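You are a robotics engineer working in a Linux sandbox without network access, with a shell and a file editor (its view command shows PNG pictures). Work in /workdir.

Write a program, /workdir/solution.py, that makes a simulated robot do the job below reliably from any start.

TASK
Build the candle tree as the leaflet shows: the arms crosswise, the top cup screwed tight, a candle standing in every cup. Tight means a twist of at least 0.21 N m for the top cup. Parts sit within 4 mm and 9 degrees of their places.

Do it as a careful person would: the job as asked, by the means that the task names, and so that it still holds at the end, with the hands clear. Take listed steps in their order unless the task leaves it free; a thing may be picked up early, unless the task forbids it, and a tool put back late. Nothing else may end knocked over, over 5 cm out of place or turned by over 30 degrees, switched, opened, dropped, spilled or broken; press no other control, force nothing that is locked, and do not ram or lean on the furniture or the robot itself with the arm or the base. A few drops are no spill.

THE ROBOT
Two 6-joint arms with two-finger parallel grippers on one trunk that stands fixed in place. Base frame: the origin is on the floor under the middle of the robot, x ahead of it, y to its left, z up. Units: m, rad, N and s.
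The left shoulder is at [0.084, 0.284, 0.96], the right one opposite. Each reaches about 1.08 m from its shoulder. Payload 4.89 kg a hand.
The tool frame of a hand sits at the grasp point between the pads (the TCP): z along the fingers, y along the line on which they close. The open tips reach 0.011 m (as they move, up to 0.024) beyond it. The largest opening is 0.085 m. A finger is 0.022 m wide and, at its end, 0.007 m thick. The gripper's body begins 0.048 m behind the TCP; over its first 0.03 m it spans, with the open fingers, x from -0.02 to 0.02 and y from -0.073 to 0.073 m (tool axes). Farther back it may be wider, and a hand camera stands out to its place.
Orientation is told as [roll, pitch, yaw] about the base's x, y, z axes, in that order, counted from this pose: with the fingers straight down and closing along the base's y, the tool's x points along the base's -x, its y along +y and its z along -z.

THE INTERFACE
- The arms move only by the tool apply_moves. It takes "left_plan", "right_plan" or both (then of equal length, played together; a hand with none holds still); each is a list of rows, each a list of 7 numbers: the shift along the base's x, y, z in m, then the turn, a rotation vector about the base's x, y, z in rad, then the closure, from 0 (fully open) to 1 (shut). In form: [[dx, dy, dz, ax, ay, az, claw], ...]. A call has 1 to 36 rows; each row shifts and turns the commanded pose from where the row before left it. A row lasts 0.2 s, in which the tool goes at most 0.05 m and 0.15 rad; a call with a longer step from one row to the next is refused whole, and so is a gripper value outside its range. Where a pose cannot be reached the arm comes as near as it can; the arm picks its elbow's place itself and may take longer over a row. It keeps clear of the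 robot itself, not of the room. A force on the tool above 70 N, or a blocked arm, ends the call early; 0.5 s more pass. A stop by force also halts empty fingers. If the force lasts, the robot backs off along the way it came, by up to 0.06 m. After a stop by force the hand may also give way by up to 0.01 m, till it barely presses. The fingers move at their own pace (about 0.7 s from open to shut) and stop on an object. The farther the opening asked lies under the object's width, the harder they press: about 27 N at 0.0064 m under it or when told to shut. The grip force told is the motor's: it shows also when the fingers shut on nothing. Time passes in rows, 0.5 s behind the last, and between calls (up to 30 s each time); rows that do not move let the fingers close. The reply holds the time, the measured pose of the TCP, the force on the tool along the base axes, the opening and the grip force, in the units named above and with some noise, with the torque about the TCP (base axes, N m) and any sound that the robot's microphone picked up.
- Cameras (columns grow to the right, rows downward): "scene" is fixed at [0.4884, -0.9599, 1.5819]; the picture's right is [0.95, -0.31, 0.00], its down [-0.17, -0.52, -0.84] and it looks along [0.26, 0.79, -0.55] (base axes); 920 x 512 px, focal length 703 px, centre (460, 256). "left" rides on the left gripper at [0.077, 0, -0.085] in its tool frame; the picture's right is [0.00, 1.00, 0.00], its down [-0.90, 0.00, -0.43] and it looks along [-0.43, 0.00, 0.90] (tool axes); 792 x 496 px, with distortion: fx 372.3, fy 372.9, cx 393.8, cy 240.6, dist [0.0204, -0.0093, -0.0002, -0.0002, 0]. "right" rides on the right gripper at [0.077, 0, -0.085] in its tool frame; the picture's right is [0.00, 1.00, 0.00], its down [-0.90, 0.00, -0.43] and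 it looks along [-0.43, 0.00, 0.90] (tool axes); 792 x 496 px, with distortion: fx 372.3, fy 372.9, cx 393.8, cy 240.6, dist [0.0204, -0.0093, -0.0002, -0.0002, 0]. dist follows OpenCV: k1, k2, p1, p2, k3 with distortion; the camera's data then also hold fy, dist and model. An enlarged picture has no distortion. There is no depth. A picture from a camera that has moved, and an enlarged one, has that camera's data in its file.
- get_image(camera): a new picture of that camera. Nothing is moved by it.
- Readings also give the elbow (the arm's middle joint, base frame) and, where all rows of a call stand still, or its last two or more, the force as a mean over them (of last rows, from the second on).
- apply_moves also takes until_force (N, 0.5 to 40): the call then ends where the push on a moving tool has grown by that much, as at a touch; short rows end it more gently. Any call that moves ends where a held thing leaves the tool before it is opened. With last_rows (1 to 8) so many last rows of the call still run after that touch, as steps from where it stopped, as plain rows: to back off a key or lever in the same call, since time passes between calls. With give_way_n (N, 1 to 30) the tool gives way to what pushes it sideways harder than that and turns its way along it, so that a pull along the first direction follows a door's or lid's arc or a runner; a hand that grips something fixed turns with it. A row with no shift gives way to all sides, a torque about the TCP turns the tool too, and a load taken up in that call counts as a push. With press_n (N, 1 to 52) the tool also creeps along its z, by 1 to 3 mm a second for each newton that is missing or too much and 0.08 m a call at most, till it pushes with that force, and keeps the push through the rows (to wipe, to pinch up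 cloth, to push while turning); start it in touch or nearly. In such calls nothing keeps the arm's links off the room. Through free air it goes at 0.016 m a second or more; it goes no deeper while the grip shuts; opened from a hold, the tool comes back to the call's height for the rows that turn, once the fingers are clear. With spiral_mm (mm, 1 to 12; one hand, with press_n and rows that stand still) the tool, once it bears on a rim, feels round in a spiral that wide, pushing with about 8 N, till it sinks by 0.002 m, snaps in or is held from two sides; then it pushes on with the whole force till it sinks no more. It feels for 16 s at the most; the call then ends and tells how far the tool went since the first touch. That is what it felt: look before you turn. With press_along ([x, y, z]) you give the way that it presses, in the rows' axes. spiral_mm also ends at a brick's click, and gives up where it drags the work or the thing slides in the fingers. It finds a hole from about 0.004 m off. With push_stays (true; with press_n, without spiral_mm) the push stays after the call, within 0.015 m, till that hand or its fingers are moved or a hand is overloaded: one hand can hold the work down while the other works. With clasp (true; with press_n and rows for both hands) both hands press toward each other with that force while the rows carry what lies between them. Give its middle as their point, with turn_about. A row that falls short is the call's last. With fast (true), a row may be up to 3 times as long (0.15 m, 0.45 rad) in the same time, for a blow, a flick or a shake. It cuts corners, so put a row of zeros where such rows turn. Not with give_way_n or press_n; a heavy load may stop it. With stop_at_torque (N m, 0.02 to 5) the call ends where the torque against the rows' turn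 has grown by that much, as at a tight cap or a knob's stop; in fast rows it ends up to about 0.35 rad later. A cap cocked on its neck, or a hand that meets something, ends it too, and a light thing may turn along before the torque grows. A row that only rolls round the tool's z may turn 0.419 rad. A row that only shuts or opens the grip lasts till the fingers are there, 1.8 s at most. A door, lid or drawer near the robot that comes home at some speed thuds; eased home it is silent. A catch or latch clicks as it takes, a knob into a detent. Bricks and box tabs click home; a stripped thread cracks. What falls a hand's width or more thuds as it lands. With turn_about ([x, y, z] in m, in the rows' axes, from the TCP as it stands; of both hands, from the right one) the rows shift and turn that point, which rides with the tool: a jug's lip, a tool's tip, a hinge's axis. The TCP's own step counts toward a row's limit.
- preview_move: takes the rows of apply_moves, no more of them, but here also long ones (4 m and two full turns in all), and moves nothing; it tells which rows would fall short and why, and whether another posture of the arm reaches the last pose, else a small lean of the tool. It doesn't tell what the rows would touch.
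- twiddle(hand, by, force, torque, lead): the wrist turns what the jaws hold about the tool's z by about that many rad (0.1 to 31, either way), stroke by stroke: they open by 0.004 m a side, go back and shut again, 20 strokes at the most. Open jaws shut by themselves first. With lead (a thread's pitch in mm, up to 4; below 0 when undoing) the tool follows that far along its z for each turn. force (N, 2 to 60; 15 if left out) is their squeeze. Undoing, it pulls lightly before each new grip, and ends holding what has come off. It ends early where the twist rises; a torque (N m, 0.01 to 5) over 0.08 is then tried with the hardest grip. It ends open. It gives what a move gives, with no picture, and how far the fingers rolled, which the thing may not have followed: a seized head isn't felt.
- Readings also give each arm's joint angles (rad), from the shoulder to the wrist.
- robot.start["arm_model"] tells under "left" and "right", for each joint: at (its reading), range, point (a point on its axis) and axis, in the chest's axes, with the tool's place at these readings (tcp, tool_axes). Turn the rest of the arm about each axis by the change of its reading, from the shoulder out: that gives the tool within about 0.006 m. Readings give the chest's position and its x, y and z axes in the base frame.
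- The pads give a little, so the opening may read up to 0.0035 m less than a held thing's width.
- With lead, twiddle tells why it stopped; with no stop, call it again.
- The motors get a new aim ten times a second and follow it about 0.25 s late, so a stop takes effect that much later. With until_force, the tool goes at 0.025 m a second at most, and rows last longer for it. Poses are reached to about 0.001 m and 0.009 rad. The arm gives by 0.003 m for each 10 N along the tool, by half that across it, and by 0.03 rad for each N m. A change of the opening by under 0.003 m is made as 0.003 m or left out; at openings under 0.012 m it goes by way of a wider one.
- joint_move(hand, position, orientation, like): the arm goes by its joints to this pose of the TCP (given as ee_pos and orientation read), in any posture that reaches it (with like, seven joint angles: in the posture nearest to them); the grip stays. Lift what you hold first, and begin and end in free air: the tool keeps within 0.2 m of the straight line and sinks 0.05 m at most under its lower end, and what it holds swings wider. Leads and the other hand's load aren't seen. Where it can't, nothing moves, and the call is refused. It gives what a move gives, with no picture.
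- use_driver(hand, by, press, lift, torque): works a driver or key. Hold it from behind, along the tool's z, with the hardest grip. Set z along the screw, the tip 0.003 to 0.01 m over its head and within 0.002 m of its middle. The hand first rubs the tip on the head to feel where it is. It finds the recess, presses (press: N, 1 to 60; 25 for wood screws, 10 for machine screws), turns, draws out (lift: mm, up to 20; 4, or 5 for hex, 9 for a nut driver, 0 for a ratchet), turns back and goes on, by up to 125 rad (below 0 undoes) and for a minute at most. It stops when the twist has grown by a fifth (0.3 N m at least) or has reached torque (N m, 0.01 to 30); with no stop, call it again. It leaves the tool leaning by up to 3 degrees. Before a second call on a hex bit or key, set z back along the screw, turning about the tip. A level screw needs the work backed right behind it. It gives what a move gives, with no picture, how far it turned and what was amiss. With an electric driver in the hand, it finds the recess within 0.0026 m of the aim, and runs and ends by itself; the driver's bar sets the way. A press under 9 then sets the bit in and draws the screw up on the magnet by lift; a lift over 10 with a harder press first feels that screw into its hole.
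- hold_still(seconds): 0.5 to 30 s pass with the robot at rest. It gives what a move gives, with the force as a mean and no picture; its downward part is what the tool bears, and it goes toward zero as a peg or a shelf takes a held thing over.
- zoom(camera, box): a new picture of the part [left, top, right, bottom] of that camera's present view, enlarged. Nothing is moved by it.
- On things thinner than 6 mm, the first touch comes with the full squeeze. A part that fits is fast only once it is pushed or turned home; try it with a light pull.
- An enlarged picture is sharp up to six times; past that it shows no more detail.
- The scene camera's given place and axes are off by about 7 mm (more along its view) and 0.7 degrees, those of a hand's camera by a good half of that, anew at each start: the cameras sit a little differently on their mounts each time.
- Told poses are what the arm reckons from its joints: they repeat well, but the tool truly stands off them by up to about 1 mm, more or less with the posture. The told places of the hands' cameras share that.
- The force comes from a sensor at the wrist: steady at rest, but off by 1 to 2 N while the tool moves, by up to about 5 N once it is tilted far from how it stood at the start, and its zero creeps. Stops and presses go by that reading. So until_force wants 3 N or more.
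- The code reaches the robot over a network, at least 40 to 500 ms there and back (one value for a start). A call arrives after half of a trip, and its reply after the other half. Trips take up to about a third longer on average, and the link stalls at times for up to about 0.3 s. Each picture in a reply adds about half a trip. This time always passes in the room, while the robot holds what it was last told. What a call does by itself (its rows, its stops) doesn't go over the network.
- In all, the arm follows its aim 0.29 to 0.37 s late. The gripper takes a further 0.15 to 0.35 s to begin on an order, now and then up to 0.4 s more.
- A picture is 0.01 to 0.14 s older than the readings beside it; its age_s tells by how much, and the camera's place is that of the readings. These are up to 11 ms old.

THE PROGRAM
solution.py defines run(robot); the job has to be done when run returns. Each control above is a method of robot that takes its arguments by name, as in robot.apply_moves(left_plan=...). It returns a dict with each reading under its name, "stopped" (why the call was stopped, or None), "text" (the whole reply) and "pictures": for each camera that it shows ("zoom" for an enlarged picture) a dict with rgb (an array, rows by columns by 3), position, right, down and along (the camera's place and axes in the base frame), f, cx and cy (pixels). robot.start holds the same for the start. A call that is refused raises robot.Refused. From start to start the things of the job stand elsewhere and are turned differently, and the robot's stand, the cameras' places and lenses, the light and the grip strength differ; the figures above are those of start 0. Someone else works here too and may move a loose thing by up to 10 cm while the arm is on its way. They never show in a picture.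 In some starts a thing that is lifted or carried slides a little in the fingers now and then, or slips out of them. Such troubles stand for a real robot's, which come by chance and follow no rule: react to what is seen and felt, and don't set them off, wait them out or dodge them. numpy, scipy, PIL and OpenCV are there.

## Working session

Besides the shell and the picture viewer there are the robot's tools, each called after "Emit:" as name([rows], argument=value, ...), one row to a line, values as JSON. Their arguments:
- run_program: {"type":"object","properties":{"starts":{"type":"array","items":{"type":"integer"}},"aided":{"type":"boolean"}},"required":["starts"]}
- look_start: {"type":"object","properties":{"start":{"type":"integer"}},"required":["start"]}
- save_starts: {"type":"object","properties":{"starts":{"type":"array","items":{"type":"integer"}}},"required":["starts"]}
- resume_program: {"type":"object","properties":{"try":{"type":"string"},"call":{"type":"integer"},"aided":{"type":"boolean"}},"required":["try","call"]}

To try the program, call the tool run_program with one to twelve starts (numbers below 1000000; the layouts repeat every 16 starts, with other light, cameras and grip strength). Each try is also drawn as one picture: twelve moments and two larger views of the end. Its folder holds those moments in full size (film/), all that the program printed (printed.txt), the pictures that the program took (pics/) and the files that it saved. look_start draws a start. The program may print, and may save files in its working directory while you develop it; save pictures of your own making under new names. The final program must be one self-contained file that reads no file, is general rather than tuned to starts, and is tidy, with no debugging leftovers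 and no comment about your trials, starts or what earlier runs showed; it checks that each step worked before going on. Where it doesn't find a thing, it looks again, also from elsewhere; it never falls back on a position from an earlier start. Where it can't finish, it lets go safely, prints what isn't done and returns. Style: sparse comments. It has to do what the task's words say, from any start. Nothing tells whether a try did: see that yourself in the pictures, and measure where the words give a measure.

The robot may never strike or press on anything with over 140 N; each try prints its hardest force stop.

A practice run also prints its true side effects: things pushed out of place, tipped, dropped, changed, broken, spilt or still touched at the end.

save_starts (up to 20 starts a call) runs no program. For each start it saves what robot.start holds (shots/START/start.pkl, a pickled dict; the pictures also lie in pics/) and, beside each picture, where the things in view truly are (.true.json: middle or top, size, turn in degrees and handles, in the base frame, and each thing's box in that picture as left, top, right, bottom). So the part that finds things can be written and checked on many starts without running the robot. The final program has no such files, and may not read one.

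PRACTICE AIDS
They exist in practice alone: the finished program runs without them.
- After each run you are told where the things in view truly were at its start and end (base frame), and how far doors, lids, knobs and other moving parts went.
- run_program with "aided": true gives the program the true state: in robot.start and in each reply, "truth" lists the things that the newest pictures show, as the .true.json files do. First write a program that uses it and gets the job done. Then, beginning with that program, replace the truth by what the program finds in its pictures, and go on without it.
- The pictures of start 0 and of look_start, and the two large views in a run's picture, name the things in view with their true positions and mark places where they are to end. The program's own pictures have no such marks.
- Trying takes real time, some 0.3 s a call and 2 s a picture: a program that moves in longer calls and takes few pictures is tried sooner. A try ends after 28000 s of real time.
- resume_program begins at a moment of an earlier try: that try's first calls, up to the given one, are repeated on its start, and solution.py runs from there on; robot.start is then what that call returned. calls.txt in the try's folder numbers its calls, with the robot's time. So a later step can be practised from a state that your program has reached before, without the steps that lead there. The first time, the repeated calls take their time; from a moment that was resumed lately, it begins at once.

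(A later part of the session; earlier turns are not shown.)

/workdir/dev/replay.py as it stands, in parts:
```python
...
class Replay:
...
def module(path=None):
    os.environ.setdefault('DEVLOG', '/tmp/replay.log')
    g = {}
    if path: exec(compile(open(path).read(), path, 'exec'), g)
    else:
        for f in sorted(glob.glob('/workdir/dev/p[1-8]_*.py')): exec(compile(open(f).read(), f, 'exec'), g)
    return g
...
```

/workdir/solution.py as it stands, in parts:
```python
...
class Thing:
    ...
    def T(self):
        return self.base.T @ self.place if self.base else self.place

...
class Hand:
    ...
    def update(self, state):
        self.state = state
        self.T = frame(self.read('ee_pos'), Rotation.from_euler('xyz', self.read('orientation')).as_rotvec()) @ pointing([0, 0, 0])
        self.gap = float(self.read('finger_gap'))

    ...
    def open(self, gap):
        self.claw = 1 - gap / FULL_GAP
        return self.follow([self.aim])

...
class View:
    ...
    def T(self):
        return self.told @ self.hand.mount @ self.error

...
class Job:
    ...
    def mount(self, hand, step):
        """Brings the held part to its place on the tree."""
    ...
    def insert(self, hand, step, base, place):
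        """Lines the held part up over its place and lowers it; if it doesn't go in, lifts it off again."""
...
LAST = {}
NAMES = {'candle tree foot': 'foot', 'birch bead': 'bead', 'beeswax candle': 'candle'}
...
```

View /workdir/runs/019_start40/film.png

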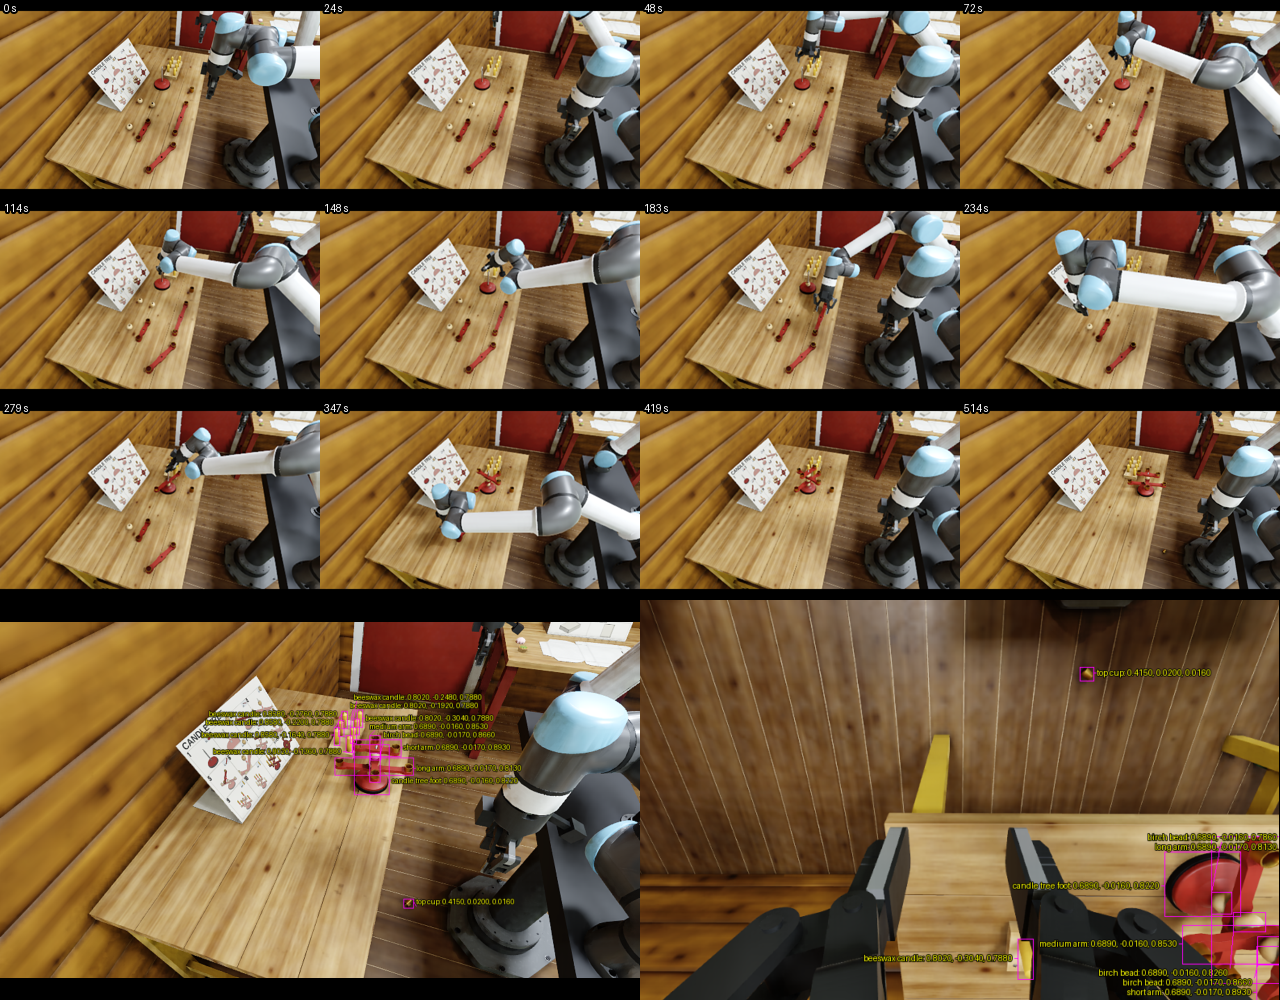

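```bash
cd /workdir && grep -A26 -B8 "engage False" runs/019_start40/log.txt | cut -c1-250; grep -h -B1 "engage" runs/019*/log.txt | grep -v "^--" | sed -E 's/.*n=[0-9]+ //' | cut -c1-120
```

```text
  lower short 4.9 [-0.302  0.489]
      #200 t=465.4 r apply n=2 {'press_n': 7, 'spiral_mm': 4, 'press_along': [0, 0, -1]} p=[ 0.817 -0.003  0.924] F=[ 1.7 -0.5  6.8] M=[-0.04 -0.08  0.02] gap=0.0317 ['the right tool went since the first touch: [0.0005, 0.0, -0.0004]']
  lower short -0.2 [0.244 1.402]
  lower short -0.2 [0.244 1.402]
  lower short -0.2 [0.244 1.402]
      #201 t=467.7 r apply n=36 {'press_n': 6} p=[ 0.817 -0.003  0.924] F=[5.6 0.6 5.7] M=[-0.39 -0.18  0.01] gap=0.0317 
      #202 t=468.9 r apply n=2  p=[ 0.817 -0.003  0.924] F=[5.4 0.9 5.9] M=[-0.42 -0.2  -0.01] gap=0.0317 
      #203 t=471.7 r apply n=10 {'until_force': 9} p=[ 0.816 -0.003  0.924] F=[ 1.3 -1.2 -9.5] M=[-0.46 -0.23 -0.01] gap=0.0317 
  engage False [ 1.3 -1.2 -9.5]
      #204 t=473.9 r apply n=3  p=[ 0.815 -0.002  0.94 ] F=[  0.2  -0.2 -13.5] M=[ 0.02  0.01 -0.02] gap=0.0317 
      #205 t=482.7 r apply n=36  p=[ 0.815 -0.003  0.941] F=[  0.2  -0.1 -13. ] M=[-0.07  0.08  0.01] gap=0.0317 
      #206 t=483.9 r apply n=2  p=[ 0.815 -0.003  0.943] F=[  0.2   0.6 -13.2] M=[-0.16  0.07 -0.02] gap=0.0317 
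      #207 t=491.8 r apply n=36  p=[0.782 0.001 0.943] F=[ -0.8   0.8 -13.5] M=[ 0.   -0.08 -0.02] gap=0.0317 
      #208 t=494.0 r apply n=7  p=[0.781 0.002 0.944] F=[  0.    0.4 -13.3] M=[-0.05 -0.02  0.01] gap=0.0317 
      #209 get_image right wall 675 cpu 41
      settled by [ 0.446 -1.546 -0.301]
  held top cup 0.76 [ 0.146 -0.046 -0.067] [-0.071 -0.031 -0.006] [err [ 0.4 -1.1 -0.5] lean 1.2 true 1]
  tree [('foot', 0.28, [-0.1, -0.4, 0.1], -0.0), ('bead', 0.1, [-0.0, -0.0, 0.0], -0.0), ('long arm', 0.2, [-0.1, 0.0, -0.0], -0.0), ('bead', 0.24, [-0.2, 0.2, -0.0], -0.0), ('medium arm', 0.25, [0.1, 0.3, 0.1], -1.0), ('bead', 0.25, [0.2, 0.1, -0.0]
TROUBLE the foot is not where it was
      #210 t=497.7 r apply n=27  p=[ 0.711 -0.021  0.921] F=[ -0.4  -1.1 -14. ] M=[-0.19  0.17 -0.02] gap=0.0317 ['stops so far: 1, the hardest at 83 N', 'stopped in row 13 (right hand): the force on the tool passed its limit at 83 N (the readings ar
TROUBLE stopped in row 13 (right hand): the force on the tool passed its limit at 83 N (the readings are from after the stop); the commanded pose is now the measured one
      #211 t=499.8 r apply n=14  p=[ 0.687 -0.025  0.908] F=[ 2.6  4.2 -2.7] M=[-0.06  0.08  0.  ] gap=0.0304 ['stops so far: 2, the hardest at 90 N', 'stopped in row 7 (right hand): the force on the tool passed its limit at 90 N (the readings are fr
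TROUBLE stopped in row 7 (right hand): the force on the tool passed its limit at 90 N (the readings are from after the stop); the commanded pose is now the measured one
      #212 t=501.2 r apply n=10  p=[ 0.678 -0.027  0.903] F=[  0.7   0.1 -11.4] M=[-0.24  0.04  0.02] gap=0.0304 ['stops so far: 3, the hardest at 103 N', 'stopped in row 4 (right hand): the force on the tool passed its limit at 103 N (the readings a
TROUBLE stopped in row 4 (right hand): the force on the tool passed its limit at 103 N (the readings are from after the stop); the commanded pose is now the measured one
      #213 t=502.9 r apply n=9  p=[ 0.659 -0.026  0.881] F=[-5.2  4.3  0.9] M=[-0.15 -0.12  0.08] gap=0.0367 ['stops so far: 4, the hardest at 103 N', 'stopped in row 5 (right hand): the force on the tool passed its limit at 101 N (the readings are f
TROUBLE stopped in row 5 (right hand): the force on the tool passed its limit at 101 N (the readings are from after the stop); the commanded pose is now the measured one
      #214 t=504.3 r apply n=8  p=[ 0.656 -0.026  0.878] F=[-5.8 -0.8  2. ] M=[ 0.1  -0.04  0.  ] gap=0.0367 ['stops so far: 5, the hardest at 103 N', 'stopped in row 4 (right hand): the force on the tool passed its limit at 102 N (the readings are f
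      #215 t=505.5 r apply n=36 {'until_force': 4} p=[ 0.656 -0.027  0.881] F=[-4.8 -1.3 -2.2] M=[ 0.06 -0.03 -0.01] gap=0.0367 ['stops so far: 5, the hardest at 103 N', "stopped in row 3 (right hand): the force on the tool changed by as much as was 
  lower short 115.4 [659.294 -25.616]
  lower short 115.4 [659.294 -25.616]
  lower short 115.4 [659.294 -25.616]
      #216 t=507.7 r apply n=1  p=[ 0.656 -0.026  0.881] F=[-0.4  0.5 -0.1] M=[-0.06 -0.08 -0.01] gap=0.0409 ['stops so far: 5, the hardest at 103 N']
      #217 t=509.9 r apply n=7  p=[ 0.657 -0.028  0.926] F=[ 0.4  0.4 -0.4] M=[-0.05  0.04  0.  ] gap=0.0409 ['stops so far: 5, the hardest at 103 N']
      #218 t=513.9 r apply n=16  p=[ 0.422 -0.42   1.045] F=[ 0.5  1.3 -0.3] M=[-0.17  0.09  0.  ] gap=0.0409 ['heard: thud, thud, thud', 'stops so far: 5, the hardest at 103 N']
{'until_force': 9} p=[0.769 0.025 0.925] F=[ 1.2  2.  -3.3] M=[0.05 0.05 0.03] gap=0.032 ["stopped in row 10 (left hand)
  engage True [ 1.2  2.  -3.3]
{'until_force': 9} p=[0.871 0.112 0.925] F=[-1.4  1.2 -4.7] M=[0.03 0.04 0.03] gap=0.0316 ["stopped in row 10 (left hand
  engage True [-1.4  1.2 -4.7]
{'until_force': 9} p=[0.792 0.063 0.926] F=[-0.3  2.5 -3. ] M=[-0.09 -0.03 -0.01] gap=0.0316 ["stopped in row 10 (left h
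  engage True [-0.3  2.5 -3. ]
{'until_force': 9} p=[0.685 0.149 0.926] F=[ 0.   2.3 -2.2] M=[-0.16  0.07 -0.01] gap=0.0315 ["stopped in row 9 (left ha
  engage True [ 0.   2.3 -2.2]
{'until_force': 9} p=[0.843 0.033 0.925] F=[-0.7  1.9 -3.8] M=[-0.03  0.08  0.  ] gap=0.0316 ["stopped in row 10 (left h
  engage True [-0.7  1.9 -3.8]
{'until_force': 9} p=[ 0.816 -0.003  0.924] F=[ 1.3 -1.2 -9.5] M=[-0.46 -0.23 -0.01] gap=0.0317 
  engage False [ 1.3 -1.2 -9.5]
{'until_force': 9} p=[0.736 0.089 0.925] F=[-2.2  0.9 -3.4] M=[0.04 0.01 0.01] gap=0.0317 ["stopped in row 10 (right han
  engage True [-2.2  0.9 -3.4]
{'until_force': 9} p=[ 0.847 -0.043  0.928] F=[-1.9 -0.5 -6.6] M=[-0.11  0.08  0.  ] gap=0.0314 ["stopped in row 10 (rig
  engage True [-1.9 -0.5 -6.6]
{'until_force': 9} p=[ 0.797 -0.008  0.926] F=[-3.1  1.5 -3.5] M=[-0.08 -0.14  0.01] gap=0.032 ["stopped in row 10 (righ
  engage True [-3.1  1.5 -3.5]
{'until_force': 9} p=[ 0.646 -0.143  0.926] F=[-1.2  2.1 -3.2] M=[-0.1   0.03 -0.03] gap=0.0317 ["stopped in row 10 (rig
  engage True [-1.2  2.1 -3.2]
{'until_force': 9} p=[0.694 0.051 0.926] F=[-1.3  3.  -2.8] M=[-0.2  -0.04 -0.02] gap=0.032 ["stopped in row 10 (left ha
  engage True [-1.3  3.  -2.8]
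{'until_force': 9} p=[0.811 0.12  0.926] F=[-1.   2.9 -3.4] M=[-0.09  0.06  0.  ] gap=0.0317 ["stopped in row 10 (left h
  engage True [-1.   2.9 -3.4]
```

```bash
cd /workdir && for s in 32 38 45 34; do echo == $s; grep -v "^      " runs/019_start$s/log.txt | grep -B14 "not seen in" | cut -c1-420 | grep -v "lower short"; grep -B3 "not seen in" runs/019_start$s/log.txt | grep -E "#[0-9]+" ; done;  grep -h "placed" runs/019*/log.txt | awk '{print $2}' | sort -n | head -30 | tr '\n' ' '
```

```text
== 32
take candle right 0.047 tilt 12 0.04 0.02 [ 0.908 -0.221  0.746] 
  loose candle 0.72 [ 0.456  0.055 -0.006] -0.0 [err [ 0.6 -0.9 -0.2] lean 0.0 true 0]
  loose candle 0.68 [ 0.521 -0.395 -0.083] 0.0 [err [ 1.1 -1.3 -0.3] lean 0.0 true 0]
  held candle 0.71 [ 0.292 -0.851 -0.222] [ 0.078 -0.032 -0.115] [err [ 0.8  0.  -0.5] lean 0.4 true 1]
  tree [('foot', 0.67, [0.0, 0.1, -0.1], 0.0), ('bead', 0.52, [0.0, 0.3, -0.0], 0.0), ('long arm', 0.65, [0.4, -0.4, 0.1], 0.0), ('bead', 0.56, [-0.1, 0.2, -0.0], 0.0), ('medium arm', 0.75, [-0.0, 0.1, -0.1], -0.0), ('bead', 0.5, [-0.1, 0.7, -0.1], 0.0), ('short arm', 0.75, [0.1, -0.6, 0.3], 0.1), ('top cup', 0.73, [0.2, -0.3, -0.1], -0.0), ('candle', 0.68, [0.0, -0.6, 0.1], -0.0)]
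  held candle 0.71 [ 0.283  0.013 -0.168] [-0.082  0.105  0.105] [err [ 1.1 -0.5 -0.1] lean 0.3 true 1]
  tree [('foot', 0.74, [0.1, -0.0, -0.1], 0.0), ('bead', 0.6, [-0.0, 0.1, -0.0], 0.0), ('long arm', 0.65, [0.3, -0.1, -0.1], 0.0), ('bead', 0.62, [0.0, -0.0, -0.0], -0.0), ('medium arm', 0.77, [0.1, 0.1, -0.1], -0.0), ('bead', 0.62, [0.1, 0.1, -0.0], 0.0), ('short arm', 0.76, [0.1, -0.0, 0.1], 0.0), ('top cup', 0.78, [-0.0, -0.2, 0.0], -0.0), ('candle', 0.73, [0.0, -0.1, 0.1], -0.0)]
  base [err [ 1.1 -0.1 -0.3] yaw 0.2 lean 0.1 true 0]
  tree [('foot', 0.14, [0.2, 0.9, 0.1], -0.0), ('bead', 0.12, [0.0, -0.1, 0.0], -0.0), ('long arm', 0.19, [0.1, -0.7, 0.1], -0.9), ('bead', 0.22, [0.1, -0.0, 0.0], -0.0), ('medium arm', 0.37, [-0.3, 0.6, -0.0], 0.3), ('bead', 0.4, [0.2, 0.2, 0.0], -0.0), ('short arm', 0.44, [-0.1, 0.1, -0.1], -5.1), ('top cup', 0.42, [-0.0, -0.3, 0.1], 0.0), ('candle', 0.19, [0.0, 0.1, -0.0], 0.0), ('candle', 0.43, [0.2, 0.4, 0.1], -
  placed 0.43 [err [-5.9 -5.3 -0.6] lean 0.1 true 0]
TROUBLE the candle is not seen in its place
== 38
  held candle 0.68 [-6.337 -1.147 -0.432] [-0.013 -5.346 -0.4  ] [err [-5.4 -3.7  6.9] lean 4.9 true 0]
  tree [('foot', 0.72, [-7.1, -0.3, -0.2], 0.0), ('long arm', 0.68, [-0.2, -0.2, -0.1], 0.1), ('bead', 0.5, [-0.3, 0.1, -0.0], -0.0), ('medium arm', 0.69, [-0.0, 0.1, -0.1], 0.2), ('bead', 0.49, [0.1, -0.1, 0.0], 0.0), ('short arm', 0.74, [0.0, -0.1, -0.1], 0.3), ('top cup', 0.47, [0.2, -0.1, 0.1], 0.0), ('candle', 0.68, [0.1, 0.1, -0.0], -0.0), ('candle', 0.63, [0.1, -0.1, 0.0], 0.0)]
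  held candle 0.68 [-1.653  0.17   3.799] [0.188 1.889 0.245] [err [-3.6 -2.2  3.1] lean 3.5 true 1]
  tree [('foot', 0.76, [-0.1, -0.0, -0.0], 0.0), ('bead', 0.39, [-0.1, -0.0, -0.0], 0.0), ('long arm', 0.69, [0.1, -0.1, -0.1], 0.0), ('bead', 0.57, [-0.1, -0.1, -0.0], -0.0), ('medium arm', 0.72, [-0.1, 0.1, 0.0], -0.0), ('bead', 0.58, [0.0, -0.0, 0.0], 0.0), ('short arm', 0.76, [-0.0, 0.1, 0.1], -0.1), ('top cup', 0.47, [0.2, 0.1, 0.1], 0.0), ('candle', 0.75, [0.0, -0.1, -0.0], -0.0), ('candle', 0.62, [-0.0, 0.1, 0
  base [err [-0.1 -0.5 -1.3] yaw -0.3 lean 0.1 true 0]
  held candle 0.63 [-4.022 -0.106  3.23 ] [ 0.19  -1.169  0.218] [err [-0.7 -1.1 -0.3] lean 1.8 true 1]
  tree [('foot', 0.21, [-0.3, -1.2, -0.1], 0.0), ('long arm', 0.29, [0.3, -0.7, -0.1], -0.3), ('medium arm', 0.31, [-0.1, 0.0, 0.0], -0.2), ('short arm', 0.26, [0.2, 0.4, 0.1], 0.7), ('candle', 0.14, [-0.2, -0.0, -0.1], -0.0), ('candle', 0.08, [-0.0, 0.0, -0.0], -0.0), ('candle', 0.19, [0.2, -0.3, 0.0], 0.0)]
  placed 0.19 [err [14.7 -5.6 -1.9] lean 0.1 true 0]
TROUBLE the candle is not seen in its place
== 45
take candle right 0.05 tilt 0 0.04 0.02 [ 0.859 -0.265  0.746] 
  loose candle 0.72 [ 0.401 -0.127 -0.107] -0.0 [err [ 1.2 -1.1 -0.2] lean 0.0 true 0]
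  loose candle 0.72 [ 0.146 -0.027 -0.135] -0.0 [err [ 1.3 -1.2 -0.3] lean 0.0 true 0]
  held candle 0.72 [-1.369 -0.183 -0.091] [-0.153 -0.882 -0.007] [err [ 1.9 -0.6 -0.4] lean 0.7 true 0]
  tree [('foot', 0.72, [0.1, 0.3, 0.3], -0.0), ('long arm', 0.34, [-0.3, 0.6, 0.0], 0.0), ('medium arm', 0.77, [-0.0, -0.3, -0.1], 0.0), ('short arm', 0.76, [-0.2, -0.1, 0.1], -0.1), ('top cup', 0.76, [0.1, 0.1, 0.2], 0.0), ('candle', 0.65, [0.0, 0.1, 0.0], -0.0)]
  held candle 0.72 [0.096 0.033 0.04 ] [-0.085  0.087 -0.005] [err [ 1.4 -1.  -0.3] lean 0.7 true 0]
  tree [('foot', 0.79, [0.1, -0.1, 0.1], 0.0), ('long arm', 0.7, [-0.3, 0.4, 0.0], 0.1), ('medium arm', 0.78, [-0.0, 0.1, -0.1], 0.0), ('bead', 0.46, [0.6, -0.7, -0.0], -0.0), ('short arm', 0.78, [-0.1, 0.1, 0.1], -0.0), ('top cup', 0.8, [-0.0, 0.1, 0.1], 0.0), ('candle', 0.72, [0.3, -0.3, -0.0], -0.0)]
  base [err [ 1.7 -0.8  0.2] yaw 0.5 lean 0.1 true 0]
  tree [('foot', 0.26, [1.6, 0.0, 0.1], 0.0), ('bead', 0.31, [0.0, -0.1, -0.0], -0.0), ('long arm', 0.37, [-0.3, 0.5, 0.0], 0.4), ('medium arm', 0.31, [1.0, -0.2, 0.1], -1.1), ('bead', 0.3, [0.2, -0.0, 0.0], -0.0), ('short arm', 0.31, [0.4, -0.2, -0.0], 1.3), ('top cup', 0.23, [-0.9, 0.3, 0.0], 0.0), ('candle', 0.23, [0.1, -0.0, -0.0], -0.0), ('candle', 0.24, [0.2, -0.3, 0.0], 0.0)]
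  placed 0.24 [err [1.2 6.2 0. ] lean 0.1 true 0]
TROUBLE the candle is not seen in its place
== 34
take candle left 0.044 tilt 30 0.04 0.02 [ 0.801 -0.255  0.746] 
  loose candle 0.72 [ 0.89  -0.072 -0.065] -0.0 [err [ 0.1 -0.9 -0.3] lean 0.0 true 0]
  loose candle 0.74 [ 0.959 -0.463  0.202] -0.0 [err [ 1.  -1.3 -0.1] lean 0.0 true 0]
  held candle 0.74 [ 0.706  0.294 -0.052] [-0.029  0.517  0.117] [err [ 2.2 -0.3 -0.4] lean 0.6 true 0]
  tree [('foot', 0.48, [0.0, -0.1, 0.1], -0.0), ('bead', 0.58, [-0.2, -0.1, -0.0], -0.0), ('long arm', 0.74, [0.2, 0.1, 0.3], -0.3), ('bead', 0.59, [0.0, 0.2, -0.0], 0.0), ('medium arm', 0.68, [0.0, -0.1, -0.0], -0.0), ('bead', 0.59, [-0.1, 0.0, -0.0], -0.0), ('short arm', 0.76, [0.0, -0.1, 0.1], 0.1), ('top cup', 0.76, [-0.0, -0.1, -0.2], -0.0), ('candle', 0.66, [0.2, -0.1, 0.1], 0.0), ('candle', 0.74, [-0.1, -0.0, 
  held candle 0.75 [ 0.103 -0.01  -0.023] [ 0.005  0.083 -0.017] [err [ 2.1 -0.6 -0.4] lean 0.6 true 0]
  tree [('foot', 0.6, [-0.0, 0.1, 0.0], 0.0), ('bead', 0.68, [-0.0, -0.0, 0.0], 0.0), ('long arm', 0.76, [-0.0, 0.1, 0.2], 0.0), ('bead', 0.68, [-0.0, 0.0, 0.0], 0.0), ('medium arm', 0.68, [-0.2, 0.0, 0.0], 0.0), ('bead', 0.69, [-0.0, 0.0, 0.0], 0.0), ('short arm', 0.77, [0.0, -0.0, -0.1], -0.1), ('top cup', 0.78, [0.1, -0.0, -0.1], 0.0), ('candle', 0.75, [0.1, -0.1, 0.1], -0.0), ('candle', 0.78, [-0.2, -0.1, 0.1], 0
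  base [err [ 0.1 -0.2  0.2] yaw 0.1 lean 0.1 true 0]
  tree [('foot', 0.36, [-1.1, 0.6, 0.7], -0.0), ('long arm', 0.43, [-1.1, 0.6, 0.1], -0.5), ('bead', 0.34, [0.1, 0.0, 0.0], -0.0), ('medium arm', 0.37, [0.2, -0.0, 0.1], -1.9), ('bead', 0.29, [0.0, 0.3, -0.0], -0.0), ('short arm', 0.4, [0.7, -0.5, 0.4], -0.4), ('top cup', 0.5, [0.2, -0.3, 0.1], 0.0), ('candle', 0.4, [-0.6, -0.4, 0.0], 0.0), ('candle', 0.49, [-0.5, 1.3, 0.0], -0.0), ('candle', 0.32, [0.1, 0.3, 0.0], 0
  placed 0.33 [err [-1.4 -9.7  0.9] lean 0.0 true 0]
TROUBLE the candle is not seen in its place
0.19 0.24 0.33 0.43 0.54 0.54 0.64 0.65 0.65 0.65 0.65 0.65 0.65 0.66 0.66 0.66 0.66 0.66 0.66 0.67 0.67 0.67 0.67 0.68 0.68 0.68 0.68 0.69 0.69 0.69 
```

```bash
cd /workdir && grep -v "^      " runs/019_start46/log.txt | grep -E "^(site|take|TROU|calib|things)|torq" | cut -c1-200;  grep -v "^      " runs/019_start46/log.txt | tail -75 | cut -c1-200 | grep -v "  tree" | uniq
```

```text
TROUBLE the foot has moved
calibrated 0.7404374371488861 [ 0.58 -0.53] [1.3  0.67] [array([ 1.645,  1.138,  0.777,  2.358, -2.363, 10.388]), array([-0.078, -1.846,  1.399,  4.452, -5.715, -0.58 ])]
things [('foot', [0.693, 0.052, 0.74], 30, 0), ('leaflet', [0.993, -0.026, 0.741], -89, 0), ('long arm', [0.624, 0.341, 0.74], -96, 0), ('medium arm', [0.717, 0.514, 0.741], 101, 0), ('short arm', [0.
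site [0. 0.] 0 30.003817156953453
take bead left 0.042 tilt 42 0.052000000000000005 0.032 [0.89  0.19  0.741] 
take long arm left 0.043 tilt 30 0.048 0.028 [0.624 0.341 0.74 ] 
take bead left 0.043 tilt 36 0.052000000000000005 0.032 [0.717 0.361 0.741] 
take medium arm left 0.046 tilt 12 0.048 0.028 [0.717 0.514 0.741] 
take bead left 0.05 tilt 0 0.052000000000000005 0.032 [0.862 0.473 0.741] 
take short arm left 0.049 tilt 0 0.048 0.028 [0.871 0.071 0.741] 
take top cup right 0.041 tilt 36 0.05160000000000001 0.0316 [ 0.769 -0.03   0.741] relay
take top cup left 0.05 tilt 0 0.05160000000000001 0.0316 [ 0.639 -0.14   0.74 ] 
  torques [0.    0.    0.145 0.115 0.155 0.205 0.215 0.205 0.205 0.245 0.215 0.305 0.255 0.295 0.365 0.385] 0.005 [-2.1  1.3  4.3]
take candle left 0.048 tilt 12 0.04 0.02 [ 0.802 -0.137  0.747] 
take candle right 0.05 tilt 0 0.04 0.02 [ 0.802 -0.193  0.747] 
TROUBLE the long arm is not where it was
TROUBLE something is under the candle
TROUBLE something is under the candle
TROUBLE something is under the candle
TROUBLE something is under the candle
  held candle 0.69 [-0.329 -0.046  0.015] [ 0.018 -0.497 -0.023] [err [0.9 0.  1.1] lean 0.4 true 0]
  held candle 0.69 [ 0.095 -0.03  -0.028] [ 0.015 -0.035 -0.019] [err [-0.   0.2  1.5] lean 0.8 true 0]
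  base [err [ 0.1 -0.4  0.5] yaw -0.6 lean 0.1 true 0]
  lower short 0.7 [0.036 0.215]
  placed 0.71 [err [-0.2 -0.3 -0. ] lean 0.1 true 0]
take candle right 0.05 tilt 0 0.04 0.02 [ 0.802 -0.193  0.747] 
  loose candle 0.71 [ 0.191  0.198 -0.061] -0.0 [err [-0.3 -0.5  0.6] lean 0.0 true 0]
  loose candle 0.73 [ 0.261  0.293 -0.06 ] -0.0 [err [-0.  -0.2  0.6] lean 0.0 true 0]
  held candle 0.65 [ 1.814  0.4   -4.262] [ 0.164 -3.314  0.198] [err [-2.8 -0.9  4.2] lean 3.3 true 0]
  held candle 0.74 [ 0.462  0.001 -0.21 ] [0.072 0.384 0.037] [err [-3.1 -1.7  5.2] lean 3.1 true 1]
  base [err [ 0.9 -0.7  0.6] yaw -0.6 lean 0.1 true 0]
  lower short 17.6 [-0.585 -0.006]
  lower short 5.2 [-1.873 -0.45 ]
  lower short 5.1 [-1.873 -0.45 ]
  lower short 4.3 [-9.149 -8.686]
  held candle 0.6 [-2.206  0.2   -6.847] [0.048 1.647 0.02 ] [err [ 0.5  0.4 12.2] lean 1.4 true 3]
  lower short 11.2 [-6.438 -6.964]
  held candle 0.59 [-0.648 -0.051 -0.153] [ 0.009 -0.412  0.001] [err [-0.3  0.1 11.9] lean 0.5 true 5]
  held candle 0.65 [ 1.706 -0.071 -3.403] [-0.003 -3.807 -0.014] [err [-4.3 -1.9 14.5] lean 4.0 true 6]
  base [err [ 0.1 -0.   0.7] yaw -0.1 lean 0.1 true 0]
  lower short 25.5 [1.922 1.029]
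  lower short 16.6 [-1.388 -1.545]
  lower short 16.5 [-1.392 -1.498]
  lower short 14.0 [-5.818 -8.874]
  lower short 13.8 [-5.861 -9.312]
  lower short 13.8 [ -7.065 -16.616]
  held candle 0.55 [-3.75   0.224  3.618] [ 0.221 -6.007  0.419] [err [-4.3 -0.8 10.4] lean 5.9 true 4]
TROUBLE the long arm is not where it was
  held candle 0.61 [-1.104 -0.173  1.749] [ 0.111 -1.607  0.141] [err [-3.7 -0.3  8. ] lean 1.6 true 2]
  lower short 8.5 [0.496 0.259]
  lower short 8.5 [0.596 0.359]
  held candle 0.63 [-0.441 -0.025  0.896] [0.056 0.082 0.093] [err [-2.8 -0.5  7.5] lean 0.1 true 3]
  lower short 7.1 [1.235 0.496]
TROUBLE something is under the candle
  held candle 0.61 [-0.314 -0.035  1.356] [-0.002 -0.606 -0.017] [err [-2.2  2.5  9. ] lean 0.4 true 4]
  lower short 8.9 [ 0.785 -0.09 ]
  held candle 0.64 [-0.538 -0.016  0.643] [-0.012 -0.059 -0.025] [err [-2.9  2.3  8.2] lean 0.2 true 4]
  lower short 7.7 [-0.006 -0.697]
TROUBLE something is under the candle
  held candle 0.6 [0.138 0.041 0.382] [-0.039  0.269 -0.057] [err [-2.   2.5  7.9] lean 0.4 true 4]
  lower short 7.8 [ 0.317 -0.115]
  held candle 0.64 [-0.159  0.052  0.027] [-0.019  0.029 -0.019] [err [-2.4  2.2  7.9] lean 0.2 true 4]
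  lower short 7.5 [-0.602 -0.825]
TROUBLE something is under the candle
  held candle 0.6 [ 0.032 -0.052  0.221] [0.031 0.216 0.041] [err [-2.3  1.3  7.4] lean 0.2 true 4]
  lower short 7.6 [-0.076 -0.303]
  held candle 0.61 [-0.152 -0.034  0.03 ] [ 0.01  -0.089  0.009] [err [-3.1  1.5  7.7] lean 0.1 true 3]
  lower short 7.3 [-0.188 -0.507]
TROUBLE something is under the candle
  lower short 7.6 [699.953 159.531]
  held candle 0.58 [-1.236 -0.121 -0.403] [ 0.07  -1.133  0.101] [err [-2.7  1.2  7.8] lean 1.0 true 3]
  lower short 7.4 [701.014 158.964]
```

```bash
cd /workdir && for s in 32 38 45 34; do echo == $s; grep -B16 "not seen in" runs/019_start$s/log.txt | grep -E "#[0-9]+ t=|lower short" | uniq | cut -c1-330 | sed "s/the force on the tool changed.*//; s/'press_along.*-1.}//"; done; echo; grep -h -B2 -A1 "spiral_mm" runs/019*/log.txt | grep -E "spiral|lower" | sed -E "s/.*press_n': ([0-9]).*F=(\[[^]]*\]).*gap=([0-9.]+)/  spiral \1 \3 \2/; s/  lower short ([-0-9.]+).*/\1/" | tr '\n' ' ' | sed -E 's/\] ([-0-9.]+) ([-0-9.]+)  /] \1\n\2 /g; s/the (left|right) tool went since the first touch://g' | cut -c1-150
```

```text
== 32
      #309 t=872.4 r apply n=4  p=[0.774 0.113 0.944] F=[-1.4  0.8  0.7] M=[-0.14 -0.15 -0.04] gap=0.02 
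      #310 t=874.1 r apply n=4  p=[0.773 0.114 0.943] F=[-1.1  0.5 -0.1] M=[-0.06 -0.13 -0.05] gap=0.02 
      #311 t=875.8 r apply n=4  p=[0.773 0.113 0.944] F=[-1.5  0.8  0.1] M=[-0.12 -0.17 -0.03] gap=0.02 
      #312 t=878.0 r apply n=10 {'until_force': 4} p=[0.773 0.114 0.931] F=[-1.3  1.   0.2] M=[ 0.02 -0.25 -0.04] gap=0.02 ["stopped in row 7 (right hand): 
  lower short 10.6 [0.374 0.237]
      #313 t=891.4 r apply n=2 {'press_n': 5, 'spiral_mm': 4,  p=[0.781 0.121 0.921] F=[-5.9 -1.   7.4] M=[-0.15  0.16 -0.05] gap=0.02 ['the right tool went since the first touch: [0.0073, 0.0069, 0.0]']
  lower short 0.6 [7.026 6.91 ]
      #314 t=893.5 r apply n=1  p=[0.781 0.121 0.921] F=[-0.8  0.4  0.9] M=[-0.08 -0.07 -0.03] gap=0.0403 
      #315 t=895.8 r apply n=7  p=[0.782 0.121 0.969] F=[-0.9  0.7  0.1] M=[-0.1  -0.11 -0.06] gap=0.0403 
== 38
  lower short 4.9 [-9.471 -4.342]
      #362 t=1023.9 r apply n=4 {'until_force': 4} p=[0.742 0.03  0.92 ] F=[2.4 1.5 1.4] M=[ 0.05 -0.14  0.01] gap=0.0196 ["stopped in row 3 (right hand): 
  lower short 4.9 [-9.443 -4.338]
      #363 t=1041.2 r apply n=2 {'press_n': 5, 'spiral_mm': 4,  p=[0.731 0.037 0.919] F=[ 4.8 -3.9  3.5] M=[-0.1  -0.2  -0.03] gap=0.0196 ['the right tool went since the first touch: [-0.0101, 0.0074, -0.0005]']
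  lower short 4.6 [-19.74    2.406]
  lower short 0.6 [-17.378   4.581]
      #365 t=1044.3 r apply n=1  p=[0.732 0.037 0.92 ] F=[-0.5  0.1  0.3] M=[ 0.   -0.07  0.02] gap=0.0403 
      #366 t=1046.5 r apply n=7  p=[0.729 0.039 0.967] F=[-0.2 -0.2 -0.1] M=[ 0.04 -0.01  0.01] gap=0.0403 
== 45
      #270 t=750.7 r apply n=4  p=[ 0.713 -0.199  0.945] F=[-0.9 -0.5  0.4] M=[ 0.08 -0.13  0.02] gap=0.0201 
      #271 t=752.3 r apply n=4  p=[ 0.714 -0.199  0.946] F=[-1.1 -0.7  0.4] M=[ 0.11 -0.17  0.01] gap=0.0201 
      #272 t=753.9 r apply n=4  p=[ 0.713 -0.2    0.944] F=[-0.4 -0.9  0.2] M=[ 0.14 -0.07  0.01] gap=0.0201 
      #273 t=755.9 r apply n=10 {'until_force': 4} p=[ 0.714 -0.2    0.933] F=[-0.2  0.4  0.9] M=[ 0.04 -0.07  0.01] gap=0.0201 ["stopped in row 7 (right hand): 
  lower short 10.8 [ 0.129 -0.444]
      #274 t=770.9 r apply n=2 {'press_n': 5, 'spiral_mm': 4,  p=[ 0.713 -0.207  0.922] F=[ 6.7 -2.8  6.6] M=[ 0.09 -0.28  0.03] gap=0.0201 ['the right tool went since the first touch: [-0.0011, -0.0083, 0.0001]']
  lower short -0.2 [ 0.354 -9.167]
      #275 t=772.9 r apply n=1  p=[ 0.712 -0.207  0.922] F=[ 0.2 -0.9  0.5] M=[0.15 0.02 0.02] gap=0.0403 
      #276 t=775.0 r apply n=7  p=[ 0.71  -0.207  0.969] F=[-0.4  0.   0.5] M=[-0.01 -0.05  0.01] gap=0.0403 
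== 34
      #384 t=1027.8 l apply n=4  p=[0.861 0.179 0.985] F=[-0.8 -1.2  2.1] M=[0.2  0.06 0.12] gap=0.02 
      #385 t=1029.9 l apply n=10 {'until_force': 4} p=[0.861 0.179 0.972] F=[-0.3 -1.   1.5] M=[0.18 0.09 0.1 ] gap=0.02 ["stopped in row 7 (left hand): 
  lower short 11.0 [0.296 0.568]
      #386 t=1043.5 l apply n=2 {'press_n': 5, 'spiral_mm': 4,  p=[0.865 0.188 0.961] F=[ 0.5 -3.1  8.4] M=[ 0.18 -0.02  0.09] gap=0.0196 ['the left tool went since the first touch: [0.0039, 0.0088, -0.0005]']
  lower short -0.4 [4.02  8.994]
      #387 t=1045.5 l apply n=1  p=[0.865 0.188 0.961] F=[-0.4 -1.3  2.7] M=[0.23 0.14 0.07] gap=0.0404 
      #388 t=1047.5 l apply n=6  p=[0.865 0.189 1.008] F=[-0.5 -1.5  2.2] M=[0.26 0.11 0.13] gap=0.0404 

113.9   spiral 7 0.0312 [-0.4  1.6  0.1]  34.0 10.6   spiral 5 0.02 [-5.9 -1.   7.4] [' [0.0073, 0.0069, 0.0]'] 0.6
113.7  spiral 7 0.0312 [ 0.6 -2.6  1.8]  33.8 5.0   spiral 7 0.0308 [ 0.5 -2.3  1.6] [' [-0.0016, 0.0002, -0.0001]', 'stopped in row 2 (left hand): it
56.9  spiral 7 0.0308 [-0.6 -2.2  2.3] [' [0.0011, -0.0001, -0.0009]', 'stopped in row 2 (left hand): it sank and bears again, or is held from two sid
33.8  spiral 7 0.0308 [-5.9 -5.5  6.6] [' [-0.001, 0.0012, -0.0014]'] -0.4
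11.2  spiral 5 0.02 [4.1 5.  6.9] [' [0.0078, -0.003, 0.0]'] 0.1
11.1  spiral 5 0.02 [-1.1 -1.7  1.6] [' [0.0001, 0.0003, -0.0112]', 'stopped in row 2 (left hand): it sank and bears again, or is held from two sides;
11.0  spiral 5 0.0196 [ 0.5 -3.1  8.4] [' [0.0039, 0.0088, -0.0005]'] -0.4
85.4  spiral 7 0.028 [-0.3  0.8 -0.8] [' [-0.0001, 0.0015, -0.0789]'] 4.6
29.4  spiral 7 0.028 [-1.7  1.3  5.7] [' [0.0006, -0.0001, -0.0001]'] -0.1
11.3  spiral 5 0.02 [ 1.4 -6.5  4. ] [' [0.0039, -0.0023, 0.0002]'] 1.2
99.4  spiral 7 0.0312 [0.4 0.8 0.6]  19.3 75.9   spiral 7 0.028 [1.  0.6 0.5]  -0.0 73.0   spiral 7 0.0312 [6.2 8.5 6. ] [' [-0.001, -0.0002, -0.0002]
5.5  spiral 7 0.028 [-1.6  0.1  7.1] [' [0.0007, 0.0004, -0.0001]'] 0.0
75.6  spiral 7 0.028 [ 1.7 -3.  -0.4]  2.9 10.8   spiral 7 0.0311 [1.  2.2 0.5] [' [-0.0006, -0.0008, -0.0002]', 'stopped in row 2 (left hand): it san
4.4  spiral 5 0.0199 [1.3 4.8 4.3] [' [-0.0051, -0.0107, -0.0005]'] 3.9
4.2  spiral 5 0.0196 [-0.9  0.7  6.4] [' [0.0012, -0.0043, -0.0003]'] 3.9
13.9  spiral 5 0.0196 [1.1 0.6 2.4] [' [-0.0004, 0.0, -0.0109]', 'stopped in row 2 (left hand): it sank and bears again, or is held from two sides; th
3.2  spiral 5 0.0196 [ 1.2 -8.6  3.1] [' [-0.0053, 0.0099, -0.0016]'] 1.5
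17.4  spiral 5 0.0199 [-0.4  0.1  0.6] [' [-0.0003, -0.0002, -0.0112]', 'stopped in row 2 (right hand): it sank and bears again, or is held from two s
6.4  spiral 5 0.0199 [5.  1.9 4.4] [' [-0.0115, -0.0026, -0.0008]'] 5.5
16.8  spiral 5 0.0196 [4.6 3.  5.6] [' [-0.0102, -0.0044, -0.0006]'] 4.9
4.9  spiral 5 0.0196 [ 4.8 -3.9  3.5] [' [-0.0101, 0.0074, -0.0005]'] 4.6
33.5  spiral 7 0.0308 [ 4.1 -1.2  0.1] [' [-0.0018, 0.0009, 0.0002]', 'stopped in row 2 (left hand): it sank and bears again, or is held from two side
4.9  spiral 7 0.0317 [ 1.7 -0.5  6.8] [' [0.0005, 0.0, -0.0004]'] -0.2
113.3  spiral 7 0.0319 [ 0.8 -1.1  1.7]  32.9 72.4   spiral 7 0.0312 [ 2.2 -1.1  2.1] [' [-0.0007, -0.0006, 0.0001]', 'stopped in row 2 (left hand): i
5.4  spiral 7 0.0317 [ 0.6 -0.3  1. ] [' [-0.0003, -0.0015, -0.0055]', 'stopped in row 2 (right hand): it sank and bears again, or is held from two si
84.2  spiral 7 0.0281 [ 2.5 -3.2  0.9]  11.2 5.7   spiral 7 0.0281 [-1.3 -1.5  0.8] [' [0.0001, 0.0002, 0.0]', 'stopped in row 2 (right hand): it sank
53.9  spiral 7 0.0311 [5.4 1.4 7.6] [' [0.0007, 0.0001, -0.0004]'] 0.1
21.2  spiral 7 0.0318 [ 3.  -2.4 -1.2] [' [-0.0015, 0.0008, -0.0001]', 'stopped in row 2 (left hand): it sank and bears again, or is held from two sid
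5.9  spiral 7 0.0314 [-4.6 -5.1  5.7] [' [0.0026, 0.0009, -0.0047]'] -0.1
84.9  spiral 7 0.0281 [-1.4  3.3  1.3]  15.5 11.8   spiral 7 0.0281 [0.5 1.1 1.1] [' [0.0001, 0.0007, 0.0]', 'stopped in row 2 (right hand): it sank a
6.6  spiral 7 0.032 [ 0.4 -0.9  0.7] [' [-0.0024, -0.0011, -0.0069]', 'stopped in row 2 (right hand): it sank and bears again, or is held from two sid
11.2  spiral 5 0.0196 [-2.6 -4.7  5.5] [' [0.0043, 0.0076, -0.0004]'] -0.3
11.1  spiral 5 0.0201 [ 0.2 -0.2  2. ] [' [0.0009, -0.0001, -0.0113]', 'stopped in row 2 (right hand): it sank and bears again, or is held from two si
11.7  spiral 5 0.0201 [-3.4 -3.9  5.5] [' [0.0068, 0.0079, -0.0002]'] 0.6
10.9  spiral 5 0.0196 [-0.1  0.3  0.8] [' [0.0016, 0.0003, -0.0112]', 'stopped in row 2 (right hand): it sank and bears again, or is held from two sid
85.9  spiral 7 0.0281 [2.1 2.7 0.8]  17.0 12.5   spiral 7 0.0281 [ 0.8  0.  -0.1] [' [-0.0003, 0.0004, 0.0]', 'stopped in row 2 (left hand): it sank a
28.9  spiral 7 0.0281 [-2.3  0.8  1.1] [' [0.0001, -0.0002, 0.0001]', 'stopped in row 2 (left hand): it sank and bears again, or is held from two side
6.3  spiral 7 0.0317 [-0.3  0.4  0.2] [' [-0.0019, -0.0002, -0.0056]', 'stopped in row 2 (right hand): it sank and bears again, or is held from two si
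10.8  spiral 5 0.0201 [ 6.7 -2.8  6.6] [' [-0.0011, -0.0083, 0.0001]'] -0.2
111.2  spiral 7 0.0307 [-0.9  2.  -1.2] [' [0.001, -0.0003, -0.0788]'] 31.7
100.4  spiral 7 0.0281 [-0.7  0.2 -0.7] [' [0.0014, 0.0005, -0.0645]'] 21.1
73.7  spiral 7 0.0307 [-1.1  3.5  0.3] [' [0.0005, 0.0, 0.0]', 'stopped in row 2 (left hand): it sank and bears again, or is held from two sides; the 
17.6  spiral 5 0.0201 [ 0.1 -0.2  1.1] [' [-0.0008, -0.0008, -0.0119]', 'stopped in row 2 (right hand): it sank and bears again, or is held from two s
5.1  spiral 5 0.0201 [6.7 2.2 3.8] [' [-0.0078, -0.0086, -0.0009]'] 4.3
25.5  spiral 5 0.0195 [0.  0.4 0.7] [' [0.0004, -0.0003, -0.0099]', 'stopped in row 2 (right hand): it sank and bears again, or is held from two sides
16.5  spiral 5 0.0195 [6.1 5.2 3. ] [' [-0.0065, -0.0086, -0.0021]'] 14.0
13.8  spiral 5 0.0195 [0.9 2.8 8.1] [' [0.0005, -0.006, -0.0002]'] 13.8
113.5  spiral 7 0.0323 [-2.3 -0.9  0.8]  33.6 75.5   spiral 7 0.0282 [-1.3 -1.5  1.5] [' [0.0002, -0.0004, 0.0001]', 'stopped in row 2 (left hand): it
12.1  spiral 5 0.0198 [ 1.9 -5.5  2.9] [' [0.002, -0.0018, 0.0003]'] 0.6
11.7  spiral 5 0.0198 [-1.1 -0.2  0.8] [' [0.0, 0.0001, -0.0112]', 'stopped in row 2 (left hand): it sank and bears again, or is held from two sides; 
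4.5  spiral 5 0.0198 [-1.2 -2.4  4.5] [' [0.002, 0.0013, -0.0002]'] -0.8 
```

```bash
cd /workdir && cat > /tmp/t6.py <<'E'
import sys; sys.path.insert(0,'/workdir/dev')
from replay import *
for run in sys.argv[1:]:
    g = module(f'{run}/solution.py'); globals().update({k: v for k, v in g.items() if not k.startswith('__') and k != 'run'})
    rob = Replay(run); old, oldlower, oldtake = Job.sight_held, Job.lower, Job.take
    data = []
    def take(self, tr):
        oldtake(self, tr); data.append(dict(kind=tr.thing.kind, grasp=tr.thing.place.copy(), views=[], touched=False, run=run))
    def lower(self, *a, **k):
        data[-1]['touched'] = True; return oldlower(self, *a, **k)
    def hook(self, hand, view):
        t = hand.held
        tr = [x for x in LAST.get('truth') or [] if NAMES.get(x['name'], x['name']) == t.kind]
        tr = min(tr, key=lambda x: norm(t.middle - x['centre'])) if tr else None
        data[-1]['views'].append(dict(n=rob.n, pic=rob.all[rob.n]['pictures'][hand.name], T=hand.T.copy(), gap=hand.gap, mount=hand.mount.copy(), truth=tr, touched=data[-1]['touched'],
                                      things=[(x.kind, x.T.copy()) for x in self.things]))
        old(self, hand, view)
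    Job.sight_held, Job.lower, Job.take = hook, lower, take
    try: g['run'](rob)
    except (End, TypeError) as e: print('end', e)
    pickle.dump(data, open(f'/tmp/held_{os.path.basename(run)}.pkl', 'wb'))
E
(python /tmp/t6.py runs/014_start{17,18,19,20,23,24,28} runs/019_start{32,34} > /tmp/a.txt 2>&1 &  python /tmp/t6.py runs/019_start{35,37,38,40,41,42,43,45,46,47} > /tmp/b.txt 2>&1; wait); cat /tmp/a.txt /tmp/b.txt; ls /tmp/held_* | wc -l
```

```text
Still running in the background as job /tmp/bash_jobs.1000/bf18e2d0aae0 (pid 5460).
```

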